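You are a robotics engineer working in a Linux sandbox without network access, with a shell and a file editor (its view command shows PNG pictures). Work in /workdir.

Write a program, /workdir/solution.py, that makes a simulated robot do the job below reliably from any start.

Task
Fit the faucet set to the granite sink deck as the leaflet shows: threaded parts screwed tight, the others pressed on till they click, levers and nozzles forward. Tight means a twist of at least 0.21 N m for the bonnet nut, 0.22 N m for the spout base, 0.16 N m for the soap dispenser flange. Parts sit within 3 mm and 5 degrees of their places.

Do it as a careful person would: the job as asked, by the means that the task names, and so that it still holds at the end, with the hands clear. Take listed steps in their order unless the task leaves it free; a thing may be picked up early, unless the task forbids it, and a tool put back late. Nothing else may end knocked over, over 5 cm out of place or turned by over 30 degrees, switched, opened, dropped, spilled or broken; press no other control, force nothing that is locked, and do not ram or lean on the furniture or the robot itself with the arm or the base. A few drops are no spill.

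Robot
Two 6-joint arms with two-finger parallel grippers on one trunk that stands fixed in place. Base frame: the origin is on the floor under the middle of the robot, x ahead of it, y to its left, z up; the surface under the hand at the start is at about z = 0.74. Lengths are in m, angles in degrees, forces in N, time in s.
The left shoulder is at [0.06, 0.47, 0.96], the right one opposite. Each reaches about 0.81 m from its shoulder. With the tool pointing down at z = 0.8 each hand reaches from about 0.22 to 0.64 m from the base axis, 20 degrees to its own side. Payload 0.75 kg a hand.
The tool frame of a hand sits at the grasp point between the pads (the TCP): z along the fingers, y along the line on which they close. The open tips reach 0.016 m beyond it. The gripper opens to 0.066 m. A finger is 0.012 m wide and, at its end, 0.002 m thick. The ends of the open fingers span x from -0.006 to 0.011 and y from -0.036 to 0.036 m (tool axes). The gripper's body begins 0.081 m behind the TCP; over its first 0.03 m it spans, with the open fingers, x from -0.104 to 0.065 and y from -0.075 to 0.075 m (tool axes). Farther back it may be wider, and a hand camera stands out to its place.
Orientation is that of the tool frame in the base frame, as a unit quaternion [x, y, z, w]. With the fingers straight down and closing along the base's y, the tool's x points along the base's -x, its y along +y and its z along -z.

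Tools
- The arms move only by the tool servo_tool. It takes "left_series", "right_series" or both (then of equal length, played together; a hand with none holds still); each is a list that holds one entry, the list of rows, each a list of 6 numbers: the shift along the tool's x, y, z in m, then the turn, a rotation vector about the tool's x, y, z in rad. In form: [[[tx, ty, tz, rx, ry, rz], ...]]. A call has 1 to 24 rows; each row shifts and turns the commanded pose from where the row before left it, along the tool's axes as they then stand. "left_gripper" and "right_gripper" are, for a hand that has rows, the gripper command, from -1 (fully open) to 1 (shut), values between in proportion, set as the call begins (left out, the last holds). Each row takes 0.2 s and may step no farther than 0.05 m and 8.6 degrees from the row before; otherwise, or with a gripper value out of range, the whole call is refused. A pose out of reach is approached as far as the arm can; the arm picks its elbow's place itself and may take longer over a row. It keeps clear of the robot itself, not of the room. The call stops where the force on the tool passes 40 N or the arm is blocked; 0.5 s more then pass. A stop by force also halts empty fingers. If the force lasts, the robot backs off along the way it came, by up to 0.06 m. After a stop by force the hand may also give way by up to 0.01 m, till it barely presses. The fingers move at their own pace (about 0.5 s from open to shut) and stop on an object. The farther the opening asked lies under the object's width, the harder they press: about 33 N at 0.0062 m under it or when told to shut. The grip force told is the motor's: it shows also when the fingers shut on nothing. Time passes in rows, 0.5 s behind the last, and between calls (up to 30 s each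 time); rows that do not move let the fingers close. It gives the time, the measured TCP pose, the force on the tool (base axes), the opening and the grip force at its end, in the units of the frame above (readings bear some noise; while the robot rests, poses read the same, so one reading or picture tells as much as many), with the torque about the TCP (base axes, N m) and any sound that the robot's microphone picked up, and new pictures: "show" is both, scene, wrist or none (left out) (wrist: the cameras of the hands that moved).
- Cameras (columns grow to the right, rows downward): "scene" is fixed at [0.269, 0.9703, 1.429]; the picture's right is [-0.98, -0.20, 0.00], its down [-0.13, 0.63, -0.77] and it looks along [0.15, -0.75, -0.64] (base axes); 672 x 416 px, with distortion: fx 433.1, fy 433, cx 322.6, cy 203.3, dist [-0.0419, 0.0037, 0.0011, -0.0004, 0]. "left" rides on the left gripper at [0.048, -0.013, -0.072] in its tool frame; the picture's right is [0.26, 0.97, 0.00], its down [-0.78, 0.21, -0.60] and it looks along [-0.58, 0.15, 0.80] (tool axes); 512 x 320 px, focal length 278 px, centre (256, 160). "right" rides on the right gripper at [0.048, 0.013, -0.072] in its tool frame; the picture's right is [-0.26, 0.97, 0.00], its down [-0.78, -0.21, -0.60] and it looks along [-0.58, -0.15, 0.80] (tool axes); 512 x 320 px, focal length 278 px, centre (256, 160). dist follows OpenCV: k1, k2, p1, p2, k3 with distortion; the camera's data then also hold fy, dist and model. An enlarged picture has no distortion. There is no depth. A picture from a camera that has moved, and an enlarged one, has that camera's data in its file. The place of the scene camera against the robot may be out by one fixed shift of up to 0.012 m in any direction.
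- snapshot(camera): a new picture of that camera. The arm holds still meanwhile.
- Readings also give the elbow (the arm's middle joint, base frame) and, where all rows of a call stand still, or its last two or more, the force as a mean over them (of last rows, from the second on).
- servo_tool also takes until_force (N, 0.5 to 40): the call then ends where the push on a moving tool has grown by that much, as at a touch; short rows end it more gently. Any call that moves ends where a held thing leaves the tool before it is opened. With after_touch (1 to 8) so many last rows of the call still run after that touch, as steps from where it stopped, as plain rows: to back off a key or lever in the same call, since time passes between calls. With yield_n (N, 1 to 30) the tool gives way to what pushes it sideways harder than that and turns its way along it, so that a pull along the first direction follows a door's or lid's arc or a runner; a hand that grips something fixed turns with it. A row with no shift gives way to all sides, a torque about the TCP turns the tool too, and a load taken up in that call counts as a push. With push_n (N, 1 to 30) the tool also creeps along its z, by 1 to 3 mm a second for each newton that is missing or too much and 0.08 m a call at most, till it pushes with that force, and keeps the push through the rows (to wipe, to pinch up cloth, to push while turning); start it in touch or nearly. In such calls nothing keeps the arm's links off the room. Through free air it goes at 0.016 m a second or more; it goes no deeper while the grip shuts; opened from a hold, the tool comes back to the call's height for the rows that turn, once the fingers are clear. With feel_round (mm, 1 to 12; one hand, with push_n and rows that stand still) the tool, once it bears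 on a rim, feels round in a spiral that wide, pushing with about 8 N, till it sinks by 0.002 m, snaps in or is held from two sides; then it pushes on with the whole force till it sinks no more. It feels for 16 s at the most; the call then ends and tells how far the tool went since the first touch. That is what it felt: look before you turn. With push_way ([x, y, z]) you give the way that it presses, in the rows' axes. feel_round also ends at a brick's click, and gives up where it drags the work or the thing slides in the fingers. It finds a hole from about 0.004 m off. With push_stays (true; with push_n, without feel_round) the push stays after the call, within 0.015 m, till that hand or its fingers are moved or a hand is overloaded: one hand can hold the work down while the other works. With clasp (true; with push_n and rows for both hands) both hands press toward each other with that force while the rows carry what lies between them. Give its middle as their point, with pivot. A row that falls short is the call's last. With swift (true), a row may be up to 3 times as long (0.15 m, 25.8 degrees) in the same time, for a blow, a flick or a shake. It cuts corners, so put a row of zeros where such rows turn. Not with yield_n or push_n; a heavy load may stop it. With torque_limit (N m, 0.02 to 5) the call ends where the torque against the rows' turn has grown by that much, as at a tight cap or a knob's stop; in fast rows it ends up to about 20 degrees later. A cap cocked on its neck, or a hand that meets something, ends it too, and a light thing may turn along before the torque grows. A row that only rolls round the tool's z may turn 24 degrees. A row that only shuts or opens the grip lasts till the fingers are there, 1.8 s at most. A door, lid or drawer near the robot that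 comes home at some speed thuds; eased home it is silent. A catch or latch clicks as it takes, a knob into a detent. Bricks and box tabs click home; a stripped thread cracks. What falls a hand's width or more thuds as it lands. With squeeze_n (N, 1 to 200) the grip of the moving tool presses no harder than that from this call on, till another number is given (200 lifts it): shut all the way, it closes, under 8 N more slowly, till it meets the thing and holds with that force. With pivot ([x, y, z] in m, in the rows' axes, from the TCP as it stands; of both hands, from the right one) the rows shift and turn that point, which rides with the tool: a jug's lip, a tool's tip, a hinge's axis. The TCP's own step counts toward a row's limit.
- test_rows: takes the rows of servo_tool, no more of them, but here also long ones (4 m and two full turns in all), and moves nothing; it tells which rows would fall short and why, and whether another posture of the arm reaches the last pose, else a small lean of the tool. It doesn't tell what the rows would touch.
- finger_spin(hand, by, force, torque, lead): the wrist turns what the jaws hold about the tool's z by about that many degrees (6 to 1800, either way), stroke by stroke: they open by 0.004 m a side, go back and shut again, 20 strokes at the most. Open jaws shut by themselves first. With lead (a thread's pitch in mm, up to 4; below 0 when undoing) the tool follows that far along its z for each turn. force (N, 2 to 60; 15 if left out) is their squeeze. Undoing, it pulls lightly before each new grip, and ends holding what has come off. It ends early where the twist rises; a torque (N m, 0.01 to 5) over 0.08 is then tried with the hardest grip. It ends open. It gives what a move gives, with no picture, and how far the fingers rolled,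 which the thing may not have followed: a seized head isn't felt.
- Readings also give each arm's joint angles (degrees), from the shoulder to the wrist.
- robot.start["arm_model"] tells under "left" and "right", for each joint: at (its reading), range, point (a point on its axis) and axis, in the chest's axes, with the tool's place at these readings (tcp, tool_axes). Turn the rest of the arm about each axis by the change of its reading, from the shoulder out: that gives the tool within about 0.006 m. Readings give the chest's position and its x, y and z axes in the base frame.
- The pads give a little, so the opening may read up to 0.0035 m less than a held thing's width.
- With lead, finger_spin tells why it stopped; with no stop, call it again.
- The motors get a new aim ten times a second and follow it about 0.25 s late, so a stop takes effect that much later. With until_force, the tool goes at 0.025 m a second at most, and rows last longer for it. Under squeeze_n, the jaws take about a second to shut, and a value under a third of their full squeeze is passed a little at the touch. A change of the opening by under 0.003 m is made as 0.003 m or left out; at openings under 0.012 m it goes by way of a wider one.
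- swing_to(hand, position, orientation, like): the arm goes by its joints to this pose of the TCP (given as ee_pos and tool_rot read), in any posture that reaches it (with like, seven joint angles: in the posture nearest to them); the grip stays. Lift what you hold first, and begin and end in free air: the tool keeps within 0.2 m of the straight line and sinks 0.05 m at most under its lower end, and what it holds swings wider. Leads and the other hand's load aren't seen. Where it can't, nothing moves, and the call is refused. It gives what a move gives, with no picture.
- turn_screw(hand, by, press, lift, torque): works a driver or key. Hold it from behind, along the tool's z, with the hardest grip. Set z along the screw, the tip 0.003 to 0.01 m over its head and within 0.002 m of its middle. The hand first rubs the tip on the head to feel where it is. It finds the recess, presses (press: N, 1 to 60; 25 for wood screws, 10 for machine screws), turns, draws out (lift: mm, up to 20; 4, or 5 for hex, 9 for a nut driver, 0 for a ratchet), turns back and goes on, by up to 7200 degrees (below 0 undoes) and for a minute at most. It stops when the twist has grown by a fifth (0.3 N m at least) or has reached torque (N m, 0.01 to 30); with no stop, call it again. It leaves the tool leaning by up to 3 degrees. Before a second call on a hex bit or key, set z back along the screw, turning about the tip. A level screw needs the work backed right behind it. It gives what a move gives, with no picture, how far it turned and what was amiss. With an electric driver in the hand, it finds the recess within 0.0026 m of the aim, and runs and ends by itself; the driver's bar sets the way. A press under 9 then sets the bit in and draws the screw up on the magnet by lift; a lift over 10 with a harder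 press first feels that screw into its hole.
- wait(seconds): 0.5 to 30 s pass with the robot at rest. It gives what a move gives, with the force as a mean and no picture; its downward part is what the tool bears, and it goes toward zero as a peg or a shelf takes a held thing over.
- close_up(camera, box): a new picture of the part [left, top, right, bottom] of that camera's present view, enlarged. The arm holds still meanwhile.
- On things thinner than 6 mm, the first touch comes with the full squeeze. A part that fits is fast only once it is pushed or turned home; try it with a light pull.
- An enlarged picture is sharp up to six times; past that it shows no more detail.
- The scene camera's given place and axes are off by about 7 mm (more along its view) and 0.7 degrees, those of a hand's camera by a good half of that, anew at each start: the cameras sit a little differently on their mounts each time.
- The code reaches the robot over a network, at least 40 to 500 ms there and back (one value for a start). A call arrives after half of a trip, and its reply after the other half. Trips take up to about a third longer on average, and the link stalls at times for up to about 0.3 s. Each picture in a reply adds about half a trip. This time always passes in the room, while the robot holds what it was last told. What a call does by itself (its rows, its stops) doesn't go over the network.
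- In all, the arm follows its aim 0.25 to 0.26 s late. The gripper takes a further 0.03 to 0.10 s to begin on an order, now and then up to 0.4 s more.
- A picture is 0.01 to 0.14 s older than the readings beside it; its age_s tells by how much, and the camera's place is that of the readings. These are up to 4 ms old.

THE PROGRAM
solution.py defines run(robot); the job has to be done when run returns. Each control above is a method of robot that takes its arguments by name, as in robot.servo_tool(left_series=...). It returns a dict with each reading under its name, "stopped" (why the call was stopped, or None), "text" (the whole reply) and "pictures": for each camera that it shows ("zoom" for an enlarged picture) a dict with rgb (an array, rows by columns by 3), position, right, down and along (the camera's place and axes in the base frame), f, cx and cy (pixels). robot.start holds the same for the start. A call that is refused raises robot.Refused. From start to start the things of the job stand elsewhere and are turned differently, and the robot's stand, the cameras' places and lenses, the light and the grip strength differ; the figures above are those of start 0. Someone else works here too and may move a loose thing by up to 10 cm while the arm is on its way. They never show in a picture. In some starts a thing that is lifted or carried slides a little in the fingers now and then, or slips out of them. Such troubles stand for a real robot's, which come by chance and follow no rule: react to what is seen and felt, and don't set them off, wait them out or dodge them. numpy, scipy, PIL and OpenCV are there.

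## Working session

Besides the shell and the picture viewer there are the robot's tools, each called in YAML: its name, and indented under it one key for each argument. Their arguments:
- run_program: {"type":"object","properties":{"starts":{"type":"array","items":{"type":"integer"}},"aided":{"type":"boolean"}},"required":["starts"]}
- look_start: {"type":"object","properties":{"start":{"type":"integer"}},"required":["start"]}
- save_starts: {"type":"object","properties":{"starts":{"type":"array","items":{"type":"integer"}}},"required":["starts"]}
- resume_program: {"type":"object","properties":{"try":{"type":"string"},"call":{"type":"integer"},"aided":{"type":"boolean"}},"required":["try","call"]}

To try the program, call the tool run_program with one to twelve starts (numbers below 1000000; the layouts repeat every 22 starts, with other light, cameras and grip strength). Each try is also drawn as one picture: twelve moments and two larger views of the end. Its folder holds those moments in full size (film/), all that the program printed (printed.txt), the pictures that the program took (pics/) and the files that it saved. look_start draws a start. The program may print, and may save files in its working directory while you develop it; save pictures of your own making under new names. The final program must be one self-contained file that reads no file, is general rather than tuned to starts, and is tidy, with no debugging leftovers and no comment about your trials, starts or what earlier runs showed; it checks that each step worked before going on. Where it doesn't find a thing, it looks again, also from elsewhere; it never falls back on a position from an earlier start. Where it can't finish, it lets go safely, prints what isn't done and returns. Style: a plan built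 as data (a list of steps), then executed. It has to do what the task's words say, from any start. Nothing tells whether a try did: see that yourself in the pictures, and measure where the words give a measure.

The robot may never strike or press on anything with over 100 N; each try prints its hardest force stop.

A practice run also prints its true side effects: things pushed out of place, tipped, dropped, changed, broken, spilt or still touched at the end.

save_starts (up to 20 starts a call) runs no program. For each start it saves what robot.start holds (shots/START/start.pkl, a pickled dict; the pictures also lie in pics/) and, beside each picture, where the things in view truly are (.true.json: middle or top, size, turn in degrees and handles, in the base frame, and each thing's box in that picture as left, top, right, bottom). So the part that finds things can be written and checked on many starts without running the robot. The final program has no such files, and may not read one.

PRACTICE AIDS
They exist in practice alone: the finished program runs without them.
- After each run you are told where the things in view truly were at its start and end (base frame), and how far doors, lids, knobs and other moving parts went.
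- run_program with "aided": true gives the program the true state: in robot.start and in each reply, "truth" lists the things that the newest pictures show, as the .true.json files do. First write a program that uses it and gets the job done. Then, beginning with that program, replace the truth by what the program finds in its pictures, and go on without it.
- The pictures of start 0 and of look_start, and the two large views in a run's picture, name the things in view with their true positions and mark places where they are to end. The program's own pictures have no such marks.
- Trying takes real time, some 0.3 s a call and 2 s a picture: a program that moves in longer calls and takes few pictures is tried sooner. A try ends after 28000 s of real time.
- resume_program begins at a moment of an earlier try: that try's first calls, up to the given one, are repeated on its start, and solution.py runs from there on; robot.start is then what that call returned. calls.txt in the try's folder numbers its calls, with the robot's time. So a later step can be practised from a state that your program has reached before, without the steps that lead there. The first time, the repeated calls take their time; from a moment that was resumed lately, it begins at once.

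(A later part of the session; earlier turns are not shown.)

```bash
cd /workdir; ls -la . src dev; wc -l src/*.py dev/*.py
```

```text
.:
total 44
drwxr-xr-x  9 agent agent 4096 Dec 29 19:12 .
drwxr-xr-x 22 root  root  4096 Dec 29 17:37 ..
drwxr-xr-x  3 agent agent 4096 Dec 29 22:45 dev
drwxr-xr-x  2 agent agent 4096 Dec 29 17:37 pics
drwxr-xr-x 30 agent agent 4096 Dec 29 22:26 runs
drwxr-xr-x 22 agent agent 4096 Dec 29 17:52 shots
-rw-r--r--  1 agent agent  298 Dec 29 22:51 solution.py
drwxr-xr-x  2 agent agent 4096 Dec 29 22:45 src
drwxr-xr-x  3 agent agent 4096 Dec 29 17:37 start0
drwxr-xr-x  2 agent agent 4096 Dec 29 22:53 tmp

dev:
total 68
drwxr-xr-x 3 agent agent 4096 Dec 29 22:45 .
drwxr-xr-x 9 agent agent 4096 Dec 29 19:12 ..
drwxr-xr-x 2 agent agent 4096 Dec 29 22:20 __pycache__
-rw-r--r-- 1 agent agent 5025 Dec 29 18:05 ba.py
-rw-r--r-- 1 agent agent 2372 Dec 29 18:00 base.py
-rw-r--r-- 1 agent agent 1141 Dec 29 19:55 draw.py
-rw-r--r-- 1 agent agent 7430 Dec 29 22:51 harness.py
-rw-r--r-- 1 agent agent 1226 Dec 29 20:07 joints.py
-rw-r--r-- 1 agent agent 1946 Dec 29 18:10 k2.py
-rw-r--r-- 1 agent agent 1079 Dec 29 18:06 kin.py
-rw-r--r-- 1 agent agent  966 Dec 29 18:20 lib.py
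-rwxr-xr-x 1 agent agent  298 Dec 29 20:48 o.sh
-rw-r--r-- 1 agent agent 1498 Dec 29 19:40 rz.py
-rw-r--r-- 1 agent agent 1903 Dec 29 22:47 tune.py
-rw-r--r-- 1 agent agent 1161 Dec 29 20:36 world1.py

src:
total 112
drwxr-xr-x 2 agent agent  4096 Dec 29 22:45 .
drwxr-xr-x 9 agent agent  4096 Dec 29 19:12 ..
-rw-r--r-- 1 agent agent  2813 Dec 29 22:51 00_head.py
-rw-r--r-- 1 agent agent 11185 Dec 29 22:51 10_arm.py
-rw-r--r-- 1 agent agent 12116 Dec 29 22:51 15_shapes.py
-rw-r--r-- 1 agent agent 10270 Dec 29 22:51 20_view.py
-rw-r--r-- 1 agent agent    11 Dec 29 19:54 25_tmp.py
-rw-r--r-- 1 agent agent  7768 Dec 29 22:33 30_fit.py
-rw-r--r-- 1 agent agent  4176 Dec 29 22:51 40_scene.py
-rw-r--r-- 1 agent agent  6879 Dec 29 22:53 50_grasp.py
-rw-r--r-- 1 agent agent  4849 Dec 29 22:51 60_route.py
-rw-r--r-- 1 agent agent  8410 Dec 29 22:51 70_work.py
-rw-r--r-- 1 agent agent  1412 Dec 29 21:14 75_plan.py
-rw-r--r-- 1 agent agent  8674 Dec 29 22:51 80_fitter.py
    95 src/00_head.py
   223 src/10_arm.py
   197 src/15_shapes.py
   188 src/20_view.py
     1 src/25_tmp.py
   135 src/30_fit.py
    88 src/40_scene.py
   134 src/50_grasp.py
    90 src/60_route.py
   178 src/70_work.py
    38 src/75_plan.py
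   167 src/80_fitter.py
    74 dev/ba.py
    48 dev/base.py
    16 dev/draw.py
   115 dev/harness.py
    23 dev/joints.py
    31 dev/k2.py
    20 dev/kin.py
    23 dev/lib.py
    25 dev/rz.py
    38 dev/tune.py
    19 dev/world1.py
  1966 total
```

```bash
cd /workdir; cat src/00_head.py src/10_arm.py
```

```text
"""Fits the faucet set to the granite sink deck.

The robot first calibrates both arms and hand cameras from overlapping pictures of the table, and finds
the deck and the parts by matching shape models to those pictures. It then works through PLAN. Each part
is looked at again, grasped with a tool tilt that can reach its station, measured in the fingers, pressed
or screwed home, and checked. Lengths are in m and angles in rad, unless a name says otherwise.
"""
import copy
import itertools
import math
from dataclasses import dataclass, field

import cv2
import numpy as np
from scipy import ndimage
from scipy.optimize import linear_sum_assignment
from scipy.spatial import ConvexHull
from scipy.spatial.transform import Rotation

MM = 0.001
DEG = math.pi / 180
UP = np.array([0.0, 0.0, 1.0])


class Failed(Exception):
    """A step did not work."""


class Lost(Failed):
    """A thing is not where it was last seen."""


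# ---------------------------------------------------------------- poses (4 x 4 matrices)

def turn(axis, angle):
    """Pose that turns about x (0), y (1) or z (2); the angle may be an array."""
    angle = np.asarray(angle, float)
    pose = np.broadcast_to(np.eye(4), angle.shape + (4, 4)).copy()
    i, j = (axis + 1) % 3, (axis + 2) % 3
    pose[..., i, i] = pose[..., j, j] = np.cos(angle)
    pose[..., j, i] = np.sin(angle)
    pose[..., i, j] = -np.sin(angle)
    return pose


def shift(x=0.0, y=0.0, z=0.0):
    offset = np.stack(np.broadcast_arrays(x, y, z), -1)
    pose = np.broadcast_to(np.eye(4), offset.shape[:-1] + (4, 4)).copy()
    pose[..., :3, 3] = offset
    return pose


def from_step(step):
    """Pose from six numbers: a shift and a rotation vector."""
    step = np.asarray(step)
    pose = shift(step[..., 0], step[..., 1], step[..., 2])
    pose[..., :3, :3] = Rotation.from_rotvec(step[..., 3:]).as_matrix()
    return pose


def to_step(pose):
    return np.r_[pose[:3, 3], Rotation.from_matrix(pose[:3, :3]).as_rotvec()]


def inverse(pose):
    return np.linalg.inv(pose)


def apply(pose, points):
    return points @ np.swapaxes(pose[..., :3, :3], -1, -2) + pose[..., None, :3, 3]


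def unit(vectors):
    return vectors / np.maximum(np.linalg.norm(vectors, axis=-1, keepdims=True), 1e-12)


def thinned(points, spacing):
    return points[np.unique(np.floor(points / spacing), axis=0, return_index=True)[1]]


def wrap(angle, period=2 * math.pi):
    return (angle + period / 2) % period - period / 2


def heading(pose):
    return math.atan2(pose[1, 0], pose[0, 0])


def angle_between(a, b):
    return math.acos(np.clip(unit(a) @ unit(b), -1, 1))


def hand_down(yaw, tilt):
    """Tool orientation: fingers down, then leaning by tilt so that they point along the bearing yaw."""
    return turn(2, yaw) @ turn(1, math.pi - np.asarray(tilt))
# ---------------------------------------------------------------- arms

GRIP_OPEN = 0.066
STILL = [0.0] * 6
# How far a joint stays behind its command: by friction, by friction for each N m of load, and by sagging under it.
FRICTION = np.array([0.13, 0.43, 0.33, 0.1, 0.17, 0.17]) * DEG
FRICTION_BY_LOAD = np.array([0, 0.085, 0, 0, 0, 0]) * DEG
SAG = np.array([0, 0.18, 0.09, 0.5, 0.5, 0]) * DEG
REVERSAL = np.array([0.3, 0.08, 0.3, 0.3, 0.3, 0.3]) * DEG
STIFFNESS = np.array([155, 250, 330, 50, 100, 20])


class Arm:
    """One arm. Joint vectors are true angles: the readings plus the calibrated offsets and sag."""

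    def __init__(self, robot, name):
        self.robot, self.name = robot, name
        self.side = 1 if name == "left" else -1
        model = robot.start["arm_model"][name]
        self.used = [i for i, (low, high) in enumerate(model["range"]) if high > low]
        self.signs = np.array([-self.side, 1, 1, -self.side, 1, -self.side])
        self.limits = np.radians(model["range"])[self.used] + np.array([5, -5]) * DEG
        shoulder, elbow, wrist = np.array(model["point"])[self.used][[1, 2, 4]]
        self.shoulder = shoulder + robot.start["chest position"]
        self.upper = np.linalg.norm(elbow - shoulder)
        self.fore = np.linalg.norm(wrist - elbow)
        self.hand = np.linalg.norm(model["tcp"] - wrist)
        self.crank = angle_between(elbow - shoulder, UP) - model["at"][self.used[1]] * DEG
        self.errors = np.zeros(len(ERROR_SPREAD))
        self.note(robot.start)
        self.goal, self.way, self.trim, self.push = self.q, np.zeros(6), np.zeros(3), 0.0
        self.aim, self.aim_known, self.cut_short = self.aim_for(self.goal), False, False
        self.grip, self.clicks = -1.0, 0
        self.sample = View(self, robot.start["pictures"][name])

    # -- kinematics

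    def chain(self, q):
        """Frames of the six joints and of the tool; q may be an array of joint vectors."""
        q = np.moveaxis(np.asarray(q), -1, 0)
        base = shift(*self.shoulder) @ turn(2, q[0])
        upper = base @ turn(1, q[1])
        elbow = upper @ shift(self.upper * math.sin(self.crank), 0, self.upper * math.cos(self.crank)) @ turn(1, q[2])
        fore = elbow @ shift(z=self.fore) @ turn(2, q[3])
        wrist = fore @ turn(1, q[4])
        roll = wrist @ turn(2, q[5])
        return base, upper, elbow, fore, wrist, roll, roll @ shift(z=self.hand)

    def solve(self, tool, near=None):
        """Joint angles for tool poses (NaN where out of reach), with the wrist posture closest to near."""
        wrist = tool[..., :3, 3] - self.hand * tool[..., :3, 2] - self.shoulder
        cosine = ((wrist ** 2).sum(-1) - self.upper ** 2 - self.fore ** 2) / (2 * self.upper * self.fore)
        bend = np.arccos(np.where(np.abs(cosine) <= 1, cosine, np.nan))
        bearing = np.arctan2(wrist[..., 1], wrist[..., 0])
        lean = (np.arctan2(np.hypot(wrist[..., 0], wrist[..., 1]), wrist[..., 2])
                - np.arctan2(self.fore * np.sin(bend), self.upper + self.fore * np.cos(bend)))
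        rest = turn(1, -lean - bend) @ turn(2, -bearing) @ tool
        q = np.stack([bearing, lean - self.crank, bend + self.crank, np.arctan2(rest[..., 1, 2], rest[..., 0, 2]),
                      np.arccos(np.clip(rest[..., 2, 2], -1, 1)), np.arctan2(rest[..., 2, 1], -rest[..., 2, 0])], -1)
        flipped = wrap(q * [1, 1, 1, 1, -1, 1] + [0, 0, 0, math.pi, 0, math.pi])
        if near is None:
            flip = np.abs(q[..., 3]) > 115 * DEG
        else:
            flip = np.abs(wrap(flipped - near)[..., 3]) < np.abs(wrap(q - near)[..., 3])
        return np.where(flip[..., None], flipped, q)

    def comfortable(self, q):
        """Within the joint limits, and away from the stretched elbow and the straight wrist."""
        inside = ((q > self.limits[:, 0]) & (q < self.limits[:, 1])).all(-1)
        return inside & (q[..., 2] > self.crank + 18 * DEG) & (q[..., 2] < 155 * DEG) & (np.abs(q[..., 4]) > 14 * DEG)

    def axes(self, q):
        frames = self.chain(q)
        return (np.array([frame[:3, 3] for frame in frames[:6]]),
                np.array([frame[:3, k] for frame, k in zip(frames, (2, 1, 1, 2, 1, 2))]), frames[-1])

    def levers(self, q):
        """How far the tool sinks for a unit turn of each joint."""
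        pivots, axes, tool = self.axes(q)
        return -np.cross(axes, tool[:3, 3] - pivots)[:, 2]

    def loads(self, q):
        """Rough torque of the arm's own weight on each joint (N m)."""
        pivots, axes, tool = self.axes(q)
        weights = [(1, (pivots[1] + pivots[2]) / 2, 8.0), (2, (pivots[2] + pivots[4]) / 2, 8.0),
                   (5, pivots[4] + 0.09 * tool[:3, 2] - 0.01 * tool[:3, 0], 9.0)]
        return np.array([sum(axes[j] @ np.cross(middle - pivots[j], -weight * UP)
                             for link, middle, weight in weights if link >= j) for j in range(6)])

    def reading_error(self, read):
        loads = self.loads(read)
        return self.errors[:6] + self.errors[6:12] * loads + self.errors[12:18] * np.tanh(loads / 0.05)

    @property
    def q(self):
        return self.read + self.reading_error(self.read)

    @property
    def pose(self):
        return self.chain(self.q)[-1]

    @property
    def target(self):
        """The pose at which the tool is meant to be."""
        return self.chain(self.goal)[-1]

    @property
    def give(self):
        """How far the tool yields upward for each newton."""
        return (self.levers(self.goal) ** 2 / STIFFNESS).sum()

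    # -- motion

    def note(self, reply):
        """Takes over the readings of a reply."""
        self.reply = reply
        tool = shift(*reply[self.name + "_ee_pos"])
        tool[:3, :3] = Rotation.from_quat(reply[self.name + "_tool_rot"]).as_matrix()
        coarse = np.radians(reply[self.name + "_joint angles"])[self.used] * self.signs
        pivots, axes, rough = self.axes(coarse)
        moves = np.cross(axes, rough[:3, 3] - pivots).T
        self.read = coarse + moves.T @ np.linalg.solve(moves @ moves.T + 0.01 * np.eye(3), tool[:3, 3] - rough[:3, 3])
        self.force = np.array(reply.get(self.name + "_mean force", reply[self.name + "_wrist_force"]))
        self.torque = np.array(reply[self.name + "_torque"])
        self.gap = reply[self.name + "_finger_gap"]
        return reply

    def aim_for(self, q):
        """The pose to command so that the soft joints, moving their present way, get to q."""
        loads = self.loads(q)
        lead = (FRICTION + FRICTION_BY_LOAD * np.abs(loads)) * self.way - SAG * loads
        lead += self.levers(q) * self.push / STIFFNESS
        return shift(*self.trim) @ self.chain(q - self.reading_error(q - self.errors[:6]) + lead)[-1]

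    def call(self, rows, **options):
        """One servo call. If it is cut short, the robot's command goes on from the measured pose."""
        reply = self.note(self.robot.servo_tool(**{self.name + "_series": [rows], self.name + "_gripper": self.grip}, **options))
        sounds = reply.get("heard") or ""
        self.clicks += sounds.count("snap") + sounds.count("click") - sounds.count("pop")
        self.cut_short = bool(reply["stopped"]) or "out of reach" in reply["text"]
        if self.cut_short:
            self.goal, self.aim, self.aim_known, self.push = self.q, self.chain(self.read)[-1], False, 0.0
        return reply

    def play(self, path, rest=2, show="none", **options):
        """Moves through joint vectors that lie close together, one row for each."""
        rows = []
        for q in path:
            self.way = np.clip(self.way + (q - self.goal) / REVERSAL, -1, 1)
            if self.push:
                self.way[1:3] = 1
            self.goal, aim = q, self.aim_for(q)
            step = to_step(inverse(self.aim) @ aim)
            count = int(max(np.linalg.norm(step[:3]) / 0.048, np.linalg.norm(step[3:]) / (8.4 * DEG))) + 1
            poses = [from_step(step * k / count) for k in range(count + 1)]
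            rows += [to_step(inverse(a) @ b).tolist() for a, b in zip(poses, poses[1:])]
            self.aim = aim
        rows += [STILL] * rest
        for first in range(-(-len(rows) % 24), len(rows), 24):
            self.call(rows[max(first, 0):first + 24], show=show if first + 24 == len(rows) else "none", **options)
            if self.cut_short:
                break
        return self.reply

    def legs(self, vias, pace=1.0):
        """Joint vectors from the present goal through the vias, about a row apart."""
        path = [self.goal]
        for q in vias:
            tools = self.chain(np.linspace(path[-1], q, 9))[-1]
            steps = np.array([to_step(step) for step in inverse(tools[:-1]) @ tools[1:]])
            rows = max(np.linalg.norm(steps[:, :3], axis=1).max() / 0.04, np.linalg.norm(steps[:, 3:], axis=1).max() / (7.5 * DEG))
            path += list(np.linspace(path[-1], q, int(8 * rows / pace) + 2)[1:])
        return path[1:]

    def through(self, tools):
        """Joint vectors for a series of tool poses."""
        path = [self.goal]
        for tool in tools:
            path.append(self.solve(tool, path[-1]))
        if np.isnan(path).any():
            raise Failed("out of reach")
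        return path[1:]

    def glide(self, tool, step=0.012, **options):
        """Moves the tool in a straight line."""
        start = self.target
        change = to_step(inverse(start) @ tool)
        count = int(max(np.linalg.norm(change[:3]), np.linalg.norm(change[3:]) * 0.15) / step) + 1
        return self.play(self.through([start @ from_step(change * (k + 1) / count) for k in range(count)]), **options)

    def learn_trim(self, gain=(0.7, 0.7, 0.7)):
        """Corrects the following commands by what the arm now falls short of its goal."""
        self.trim = self.trim + np.multiply(gain, (self.target - self.pose)[:3, 3])

    def approach(self, tool, way, **options):
        """Comes up to a pose along a way, with stops at which the aim is corrected."""
        for distance in (0.016, 0.006):
            self.glide(shift(*-distance * way) @ tool, step=0.008)
            self.learn_trim()
        return self.glide(tool, step=0.004, **options)

    def swing(self, q):
        """Goes to q by the joints, which also makes the commanded pose known again."""
        self.trim, self.push = np.zeros(3), 0.0
        aim = self.aim_for(q)
        like = np.zeros(7)
        like[self.used] = np.degrees(q * self.signs)
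        self.note(self.robot.swing_to(hand=self.name, position=aim[:3, 3].tolist(), like=like.tolist(),
                                      orientation=Rotation.from_matrix(aim[:3, :3]).as_quat().tolist()))
        self.goal, self.aim, self.aim_known = q, aim, True

    def set_gap(self, gap):
        self.grip = float(np.clip(1 - 2 * gap / GRIP_OPEN, -1, 1))

    def fingers(self, gap, **options):
        self.set_gap(gap)
        return self.call([STILL] * 2, **options)

    def view(self):
        """The picture that came with the last move, or a new one."""
        if self.name not in self.reply["pictures"]:
            self.call([STILL], show="wrist")
        return View(self, self.reply["pictures"][self.name])
```

```bash
cd /workdir; cat src/15_shapes.py src/20_view.py src/25_tmp.py
```

```text
# ---------------------------------------------------------------- shape models

def lathe(*profile, sides=48, pose=np.eye(4)):
    """Rings of a body of revolution (a prism, with few sides) and the finish between each two of them.

    The profile lists (radius, height) in mm, outward from the bottom and then up. A word among
    them names the finish from there on.
    """
    corners, finishes, finish = [], [], None
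    for item in profile:
        if isinstance(item, str):
            finish = item
        else:
            corners.append(item)
            finishes.append(finish)
    radius, height = np.array(corners, float).T[..., None] * MM
    angles = (np.arange(sides) + 0.5) * 2 * math.pi / sides
    radius = radius / (math.cos(math.pi / sides) if sides < 8 else 1)
    return apply(pose, np.stack([radius * np.cos(angles), radius * np.sin(angles), height + 0 * angles], -1)), finishes[1:]


def block(finish, x, y, z):
    """A box between the given limits (mm)."""
    stretch = np.diag([(x[1] - x[0]) / 2, (y[1] - y[0]) / 2, 1, 1])
    return lathe(finish, (0, z[0]), (1, z[0]), (1, z[1]), (0, z[1]), sides=4,
                 pose=shift(np.mean(x) * MM, np.mean(y) * MM) @ stretch)


def tube(finish, radius, path):
    """A round tube along a path of (x, z) in mm."""
    path = np.array(path, float)
    along = np.gradient(path, axis=0)
    frames = shift(path[:, 0] * MM, 0, path[:, 1] * MM) @ turn(1, np.arctan2(along[:, 0], along[:, 1]))
    rings = apply(frames, lathe(finish, (radius, 0))[0][0])
    ends = np.broadcast_to(frames[[0, -1], None, :3, 3], rings[:2].shape)
    return np.concatenate([ends[:1], rings, ends[1:]]), [finish] * (len(path) + 1)


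def sideways(height, rise=0.0):
    """Pose for a branch that leaves the axis forward at a height (mm), rising by so many degrees."""
    return shift(z=height * MM) @ turn(1, (90 - rise) * DEG)


class Shape:
    """Edges, surface and volume of a thing made of several solids."""

    def __init__(self, *solids):
        corners = np.vstack([rings.reshape(-1, 3) for rings, _ in solids])
        self.low, self.high = corners.min(0), corners.max(0)
        self.middle, self.radius = (self.low + self.high) / 2, np.linalg.norm(self.high - self.low) / 2
        self.cell = max(0.8 * MM, self.radius / 110)
        self.spacing = 1.6 * self.cell
        edges, faces = [], []
        for rings, finishes in solids:
            after, finishes = np.roll(rings, -1, 1), np.array(finishes)
            normals = unit(np.cross(after[1:] - rings[:-1], rings[1:] - after[:-1]))
            painted = finishes[1:] != finishes[:-1]
            for k in range(len(finishes)):
                edges.append(self.sample_edges(rings[k], rings[k + 1], normals[k], np.roll(normals[k], 1, 0), False))
                faces.append(self.sample_faces(rings[k:k + 2], after[k:k + 2], normals[k], finishes[k]))
                if k:
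                    edges.append(self.sample_edges(rings[k], after[k], normals[k - 1], normals[k], painted[k - 1]))
        self.points, self.tangents, self.sides, self.sharp = map(np.concatenate, zip(*edges))
        surface, normals, finishes = map(np.concatenate, zip(*faces))
        cells = self.cells(surface)
        self.solid = np.zeros(cells.max(0) + 2, bool)
        self.solid[tuple(cells.T)] = True
        self.solid = ndimage.binary_fill_holes(self.solid)
        kept = np.unique(cells // 2, axis=0, return_index=True)[1]
        self.surface, self.normals, self.finishes = surface[kept], normals[kept], finishes[kept]
        self.sparse = thinned(self.surface, 6 * MM)

    def sample_edges(self, starts, ends, one_side, other_side, painted):
        """Points along mesh edges, their directions, the normals on both sides, and which are always drawn."""
        steps = np.linalg.norm(ends - starts, axis=1) / self.spacing
        joined = np.allclose(starts[1:], ends[:-1])
        counts = np.diff(np.rint(np.cumsum(steps)), prepend=0) if joined else np.ceil(steps - 0.3)
        edge = np.repeat(np.arange(len(starts)), counts.astype(int))
        share = (np.arange(len(edge)) - np.searchsorted(edge, edge) + 0.5) / counts[edge]
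        sharp = painted | ((one_side * other_side).sum(1) < math.cos(22 * DEG))
        return (starts[edge] + share[:, None] * (ends - starts)[edge], unit(ends - starts)[edge],
                np.stack([one_side, other_side], 1)[edge], sharp[edge])

    def sample_faces(self, firsts, seconds, normals, finish):
        def shares(lengths):
            return np.linspace(0, 1, int(np.linalg.norm(lengths, axis=-1).max() / self.cell * 1.2) + 2)[:, None, None, None]

        rims = firsts + shares(seconds - firsts) * (seconds - firsts)
        points = rims[:, 0] + shares(rims[:, 1] - rims[:, 0]) * (rims[:, 1] - rims[:, 0])
        return points.reshape(-1, 3), np.broadcast_to(normals, points.shape).reshape(-1, 3), np.full(points.size // 3, finish)

    def cells(self, points):
        return np.floor((points - self.low) / self.cell + 1.5).astype(int)

    def hides(self, points, eye):
        """Which of the points lie behind or in this shape, as seen from the eye (all in its own frame)."""
        ways = eye - points + 1e-9
        limits = np.sort((np.array([self.low, self.high])[:, None] - points) / ways, 0)
        enter, leave = np.maximum(limits[0].max(1), 0), np.minimum(limits[1].min(1), 1)
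        hidden = enter < leave
        shares = np.linspace(enter[hidden], leave[hidden], 40)[..., None]
        cells = self.cells(points[hidden] + shares * ways[hidden])
        hidden[hidden] = self.solid[cells[..., 0], cells[..., 1], cells[..., 2]].any(0)
        return hidden

    def outline(self, eye):
        """Indices of the edge points that are seen as edges from the eye."""
        facing = (self.sides @ unit(eye - self.points)[..., None])[..., 0] > 0
        drawn = np.flatnonzero(np.where(self.sharp, facing.any(1), facing[:, 0] != facing[:, 1]))
        return drawn[~self.hides(self.points[drawn] + 1.6 * self.cell * unit(self.sides[drawn].sum(1)), eye)]


class Group:
    """Several (shape, pose) that are matched to pictures as one."""

    def __init__(self, members):
        self.members = members
        self.points = np.vstack([apply(pose, shape.points) for shape, pose in members])
        self.tangents = np.vstack([shape.tangents @ pose[:3, :3].T for shape, pose in members])
        self.firsts = np.cumsum([0] + [len(shape.points) for shape, _ in members])
        self.middle = (self.points.min(0) + self.points.max(0)) / 2

    def outline(self, eye):
        eyes = [apply(inverse(pose), eye[None])[0] for _, pose in self.members]
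        drawn = np.concatenate([first + shape.outline(local) for first, (shape, _), local in zip(self.firsts, self.members, eyes)])
        for first, last, (shape, pose), local in zip(self.firsts, self.firsts[1:], self.members, eyes):
            points = self.points[drawn] + 3 * shape.cell * unit(eye - self.points[drawn])
            drawn = drawn[((drawn >= first) & (drawn < last)) | ~shape.hides(apply(inverse(pose), points), local)]
        return drawn


def cartridge(colour):
    return Shape(lathe(colour, (0, 0), (6.8, 0), (8, 2), (8, 21), "brass", (11.5, 21), (11.5, 24), (6.3, 24), colour,
                       (6.3, 34.3), (5.2, 36), (4, 36), "brass", (4, 54.6), (2.9, 56), (0, 56)))


def lever(colour):
    return Shape(lathe("chrome", (0, 18), (4.5, 18), (4.5, 0), (15, 0), (15, 4.6), (14, 7.9), colour, (13.9, 12.3), "chrome",
                       (13.5, 30.2), (12, 32), (4.5, 32), (4.5, 23), (0, 23)),
                 lathe("chrome", (0, 10), (6, 10), (6, 16), (4.6, 22), "white", (6.4, 58), (2.2, 65), (0, 65), pose=sideways(21)))


def button(colour):
    return Shape(lathe(colour, (0, 0), (3, 0), (4, 1.5), (4, 8), (11, 8), (11, 16.2), (9.8, 17.6), (0, 19)))


def stud(radius, height, ring=None):
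    foot = [ring, (0, 0), (15.8, 0), (15.8, 1), (radius, 1), "brass"] if ring else ["brass", (0, 0), (radius, 0)]
    return Shape(lathe(*foot, (radius, height - 1.6), (radius - 0.9, height), (radius - 3, height), (radius - 3, 2), (0, 2)))


def gooseneck(angle):
    """(x, z) of the spout's middle line, so many degrees into its bend."""
    return 55 - 55 * math.cos(angle * DEG), 132.5 + 55 * math.sin(angle * DEG)


def build_shapes():
    """All shapes stand on z = 0 with levers and nozzles along +x; the deck has its top at z = 0."""
    bend = [gooseneck(angle) for angle in range(0, 181, 10)]
    grooves = [item for z in (13, 18, 23) for item in ((20.5, z), "black", (20.5, z + 2), "chrome")]
    return {
        "deck": Shape(block("stone", (-45, 45), (-240, 240), (-30, 0)), block("stone", (-55, 55), (-178, -142), (-68, -30)),
                      block("stone", (-55, 55), (142, 178), (-68, -30))),
        "air gap body": Shape(lathe("white", (0, 0), (15, 0), (15, 32), (13.8, 34), (11.8, 34), (11.8, 20), (5.1, 20),
                                    (5.1, 32), (3.4, 32), (3.4, 20), (0, 20))),
        "hot valve": stud(12, 22, "red"), "cold valve": stud(12, 22, "blue"), "spout stud": stud(13, 25), "soap stud": stud(10, 15),
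        "sprayer hole": Shape(lathe("stone", (17, 0), (15, 0), (15, -30), (17, -30))),
        "tray": Shape(block("wood", (-124, 124), (-48, 48), (0, 38))),
        "stand": Shape(block("wood", (-124, 124), (-43.5, 43.5), (0, 38))),
        "gasket": Shape(lathe("black", (20, 0), (26, 0), (26, 3), (14, 3), (14, 0), (20, 0))),
        "red cartridge": cartridge("red"), "blue cartridge": cartridge("blue"),
        "hot lever": lever("red"), "cold lever": lever("blue"), "red button": button("red"), "blue button": button("blue"),
        "spout base": Shape(lathe("chrome", (13.5, 12), (13.5, 0), (26, 0), (26, 3.6), (20, 9), (18, 11.5), (18, 33.7), (15.1, 40),
                                  (11.6, 40), (10, 37.5), (10, 26), (13.5, 26), (13.5, 12))),
        "nut": Shape(lathe("brass", (12, 0), (16, 0), (16, 14.5), (14.5, 16), (9, 16), sides=6),
                     lathe("brass", (12, 16), (7, 16), (7, 12), (13, 12), (13, 0), (14, 0))),
        "escutcheon": Shape(lathe("chrome", (20, 15), (20, 0), (25.8, 0), (25.8, 2.6), (23.1, 6), (22.5, 29), (18, 35.8), (7, 36),
                                  (7, 32.4), (20, 28), (20, 15))),
        "cap": Shape(lathe("white", (0, 12), (15.7, 12), (15.7, 0), (17.7, 0), (17.7, 14.8), (16.7, 16), (0, 16))),
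        "cover": Shape(lathe("chrome", (0, 50), (18.5, 50), (18.5, 0), (20.5, 0), *grooves, (20.5, 51), (19.8, 53.4), (18.2, 55.2),
                             (16, 56.4), (9, 57.7), (0, 58))),
        "flange": Shape(lathe("chrome", (10.5, 8), (10.5, 0), (21, 0), (21, 2.8), (16.3, 7.4), (15, 21.8), (12.9, 24), (7.7, 24),
                              (6.7, 22), (6.7, 16), (10.5, 16), (10.5, 8))),
        "holder": Shape(lathe("black", (10.5, 20), (10.5, 0), (12, 0), (14, 2.5), (14, 14), (21.7, 14), (21.7, 17), (17, 21), (15.4, 40),
                              (11.7, 40), (10.7, 38), (10.5, 20))),
        "pump": Shape(lathe("white", (0, 0), (2.6, 0), (2.6, 16), (6, 22), (6, 52), (11, 52), (11, 61), (3.5, 61), (3.5, 77),
                            (2.6, 78), (0, 78))),
        "pump head": Shape(lathe("chrome", (0, 12), (4, 12), (4, 0), (11.5, 0), (11.5, 20), (9.8, 21.7), (0, 22.5)),
                           tube("chrome", 3.4, [(9, 17), (40, 18.6), (43.5, 18.8), (46, 17.8), (53.5, 13.5)])),
        "sprayer": Shape(lathe("black", (0, 0), (8, 0), (10, 3), (10, 30), "chrome", (13, 30), (12.2, 50), (13.3, 79), (14.4, 107),
                               (12, 110), (0, 111)),
                         lathe("chrome", (0, 0), (10.5, 0), (14.3, 29), "black", (14, 31), (0, 31), pose=sideways(96, -7)),
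                         block("black", (-17, -10), (-6, 6), (59, 105))),
        "spout": Shape(lathe("brass", (0, 0), (7.5, 0), (9, 2.5), (9, 30), "chrome", (13.4, 30), (13.4, 36), (10, 41), (0, 41)),
                       tube("chrome", 10, [(0, 39), (0, 123.5), *bend, (110, 123.5), (110, 119)]),
                       lathe("chrome", (0, 105), (11.4, 105), (11.4, 122), (0, 122), pose=shift(x=110 * MM))),
    }
# ---------------------------------------------------------------- pictures and self-calibration

# Unknown errors of one arm and their likely size: joint offsets, sag under load, play, camera shift and turn.
ERROR_SPREAD = np.r_[np.array([3, 3, 3, 4, 4, 4]) * DEG, np.array([1e-3, 0.1, 0.1, 0.2, 0.2, 1e-3]) * DEG,
                     np.array([1e-3, 0.1, 1e-3, 0.1, 0.1, 0.1]) * DEG, [3 * MM] * 3, [0.5 * DEG] * 3]

# One finger as convex pieces in the tool frame, from levels of (z, least x, greatest x, thickness) in mm.
FINGER_LEVELS = [(16.5, -2, 8, 2), (0, -9, 12, 8), (-35, -23, 20, 19), (-47, -28, 27, 24), (-58, -27, 21, 26)]
FINGER = [np.array([(x, y, z) for z, low, high, thickness in pair for x in (low, high) for y in (0, thickness)]) * MM
          for pair in zip(FINGER_LEVELS, FINGER_LEVELS[1:])]


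class View:
    """A picture from a hand camera, with the camera's true place."""

    def __init__(self, arm, picture):
        self.arm, self.read, self.gap = arm, arm.read.copy(), arm.gap
        self.rgb = np.ascontiguousarray(picture["rgb"])
        self.focal = picture["f"]
        self.centre = np.array([picture["cx"], picture["cy"]]) - 0.5
        self.size = np.array(self.rgb.shape[1::-1])
        given = shift(*picture["position"])
        given[:3, :3] = Rotation.from_matrix(np.array([picture[k] for k in ("right", "down", "along")]).T).as_matrix()
        self.mount = inverse(arm.chain(self.read)[-1]) @ given
        self.locate()
        self.clear = self.free_of_fingers()

    def locate(self):
        """Places the camera by the arm's present calibration."""
        self.q = self.read + self.arm.reading_error(self.read)
        self.tool = self.arm.chain(self.q)[-1]
        self.pose = self.tool @ self.mount @ from_step(self.arm.errors[18:])
        self.eye = self.pose[:3, 3]

    def project(self, points):
        """Pixels and depths of points."""
        local = (points - self.eye) @ self.pose[:3, :3]
        depth = np.maximum(local[..., 2], 1e-3)
        return local[..., :2] / depth[..., None] * self.focal + self.centre, depth

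    def rays(self, pixels):
        flat = (pixels - self.centre) / self.focal
        return np.concatenate([flat, np.ones_like(flat[..., :1])], -1) @ self.pose[:3, :3].T

    def within(self, frame):
        """This view with its camera placed in another frame."""
        moved = copy.copy(self)
        moved.pose = inverse(frame) @ self.pose
        moved.eye = moved.pose[:3, 3]
        return moved

    def with_gap(self, gap):
        """This view with the fingers at another opening."""
        changed = copy.copy(self)
        changed.gap = gap
        changed.locate()
        changed.clear = changed.free_of_fingers()
        return changed

    def enlarged(self, points):
        """A close-up of the points, taken from the same place."""
        pixels = np.clip(self.project(points)[0], 0, self.size)
        half = np.maximum(np.ptp(pixels, axis=0) / self.size * 0.55 + 0.03, 1 / 12).max() * self.size
        if half[0] > 0.36 * self.size[0]:
            return self
        middle = np.clip((pixels.min(0) + pixels.max(0)) / 2, half, self.size - half)
        box = np.rint(np.r_[middle - half, middle + half]).astype(int).tolist()
        return View(self.arm, self.arm.robot.close_up(camera=self.arm.name, box=box)["pictures"]["zoom"])

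    def free_of_fingers(self):
        mask = np.ones(self.rgb.shape[:2], np.uint8)
        for side, piece in itertools.product((1, -1), FINGER):
            corners = (piece + [0, self.gap / 2, 0]) * [1, side, 1]
            pixels = np.clip(self.project(apply(self.tool, corners))[0], -2e4, 2e4)
            cv2.fillConvexPoly(mask, cv2.convexHull(pixels.astype(np.int32)), 0)
        return cv2.erode(mask, np.ones((1, int(self.focal / 25)), np.uint8), borderValue=1) & cv2.erode(
            mask, np.ones((int(self.focal / 25), 1), np.uint8), borderValue=1)

    def shows(self, points, others=()):
        """Which points are in the picture, with no finger and none of the other (shape, pose) in front."""
        pixels = np.rint(self.project(points)[0])
        seen = ((pixels >= 3) & (pixels < self.size - 3)).all(-1)
        seen[seen] = self.clear[tuple(pixels[seen].astype(int).T[::-1])]
        for shape, pose in others:
            if seen.any():
                local = inverse(pose)
                seen[seen] = ~shape.hides(apply(local, points[seen] + 2.5 * MM * unit(self.eye - points[seen])),
                                          apply(local, self.eye[None])[0])
        return seen

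    def sensitivity(self):
        """Shift and turn of the camera for a unit of each error of its arm (6 x errors)."""
        pivots, axes, _ = self.arm.axes(self.q)
        joints = np.vstack([np.cross(axes, self.eye - pivots).T, axes.T])
        loads = self.arm.loads(self.read)
        return np.hstack([joints, joints * loads, joints * np.tanh(loads / 0.05), np.kron(np.eye(2), self.pose[:3, :3])])


class Calibration:
    """Finds the errors of both arms by bundle adjustment of the features that their pictures share."""

    def __init__(self, arms):
        self.arms, self.views, self.features, self.links = arms, [], [], []
        self.sift = cv2.SIFT_create(900, contrastThreshold=0.02, enable_precise_upscale=True)
        self.points = np.zeros((0, 3))

    def add(self, view):
        spots, marks = self.sift.detectAndCompute(cv2.cvtColor(view.rgb, cv2.COLOR_RGB2GRAY), view.clear)
        if len(spots) < 20:
            return
        flat = (np.array([spot.pt for spot in spots]) - view.centre) / view.focal
        marks = np.sqrt(marks / marks.sum(1, keepdims=True))
        for index, (other, (other_flat, other_marks)) in enumerate(zip(self.views, self.features)):
            if view.pose[:3, 2] @ other.pose[:3, 2] < 0.6 or np.linalg.norm(view.eye - other.eye) > 0.4:
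                continue
            likeness = marks @ other_marks.T
            best = likeness.argmax(1)
            first, second = np.sqrt(np.maximum(2 + 2 * np.partition(-likeness, 1, axis=1)[:, :2], 0)).T
            mine = np.flatnonzero((first < 0.78 * second) & (likeness.argmax(0)[best] == np.arange(len(best))))
            if len(mine) < 14:
                continue
            _, agree = cv2.findEssentialMat(flat[mine], other_flat[best[mine]], np.eye(3), cv2.RANSAC, 0.999, 0.8 / view.focal)
            if agree is not None and agree.sum() >= 12:
                self.links += [((len(self.views), a), (index, best[a])) for a in mine[agree[:, 0] > 0]]
        self.views.append(view)
        self.features.append((flat, marks))

    def tracks(self):
        """Lists of (view, feature) that show one point."""
        groups = {}
        for a, b in self.links:
            first, second = groups.setdefault(a, [a]), groups.setdefault(b, [b])
            if first is not second:
                first += second
                groups.update((member, first) for member in second)
        return [group for member, group in groups.items()
                if member == group[0] and len({view for view, _ in group}) == len(group) >= 3]

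    def adjust(self, rounds=40):
        """Returns the number of sightings that agree to a pixel."""
        tracks = self.tracks()
        if not tracks:
            return 0
        seen_in = np.array([view for track in tracks for view, _ in track])
        point_of = np.repeat(np.arange(len(tracks)), [len(track) for track in tracks])
        flat = np.array([self.features[view][0][feature] for track in tracks for view, feature in track])
        focal, count, points = self.views[0].focal, len(ERROR_SPREAD), None
        stiffness = np.tile(ERROR_SPREAD, 2) ** -2.0

        def per_point(values):
            return np.add.reduceat(values, np.flatnonzero(np.diff(point_of, prepend=-1)))

        for step in range(rounds):
            poses = np.array([view.pose for view in self.views])[seen_in]
            eyes, axes = poses[:, :3, 3], poses[:, :3, :3]
            if points is None:
                rays = (axes @ np.c_[flat, np.ones(len(flat))][..., None])[..., 0]
                reach = np.clip((TABLE + 0.04 - eyes[:, 2]) / np.minimum(rays[:, 2], -0.2), 0.1, 0.6)
                points = per_point(eyes + rays * reach[:, None]) / np.bincount(point_of)[:, None]
            offsets = points[point_of] - eyes
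            local = (offsets[:, None] @ axes)[:, 0]
            depth = np.maximum(local[:, 2:], 0.03)
            miss = (local[:, :2] / depth - flat) * focal
            distance = np.linalg.norm(miss, axis=1)
            weight = 1 / np.hypot(1, distance / max(0.6, 30 * 0.8 ** step))
            by_point = (np.swapaxes(axes[:, :, :2], 1, 2) - (local[:, :2] / depth)[..., None] * axes[:, None, :, 2])
            by_point *= (focal * weight / depth[:, 0])[:, None, None]
            by_camera = np.concatenate([-by_point, np.cross(by_point, offsets[:, None])], 2)
            effects = np.zeros((len(self.views), 6, 2 * count))
            for effect, view in zip(effects, self.views):
                first = self.arms.index(view.arm) * count
                effect[:, first:first + count] = view.sensitivity()
            by_error = by_camera @ effects[seen_in]
            miss *= weight[:, None]
            across = np.swapaxes(by_point, 1, 2)
            softness = np.linalg.inv(per_point(across @ by_point) + np.eye(3) * (1 + 1e3 * 0.7 ** step))
            coupling, pull = per_point(across @ by_error), per_point(across @ miss[..., None])
            rows, carried = by_error.reshape(-1, 2 * count), (softness @ coupling).reshape(-1, 2 * count)
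            errors = np.concatenate([arm.errors for arm in self.arms])
            change = -np.linalg.solve(rows.T @ rows - coupling.reshape(-1, 2 * count).T @ carried + np.diag(stiffness),
                                      rows.T @ miss.ravel() - carried.T @ pull.ravel() + stiffness * errors)
            points = points - (softness @ (pull + coupling @ change[:, None]))[..., 0]
            for arm, values in zip(self.arms, (errors + change).reshape(2, count)):
                arm.errors = values
            for view in self.views:
                view.locate()
        self.points = points[per_point(1 * (distance < 1)) >= 3]
        return int((distance < 1).sum())
TABLE=0.74
```

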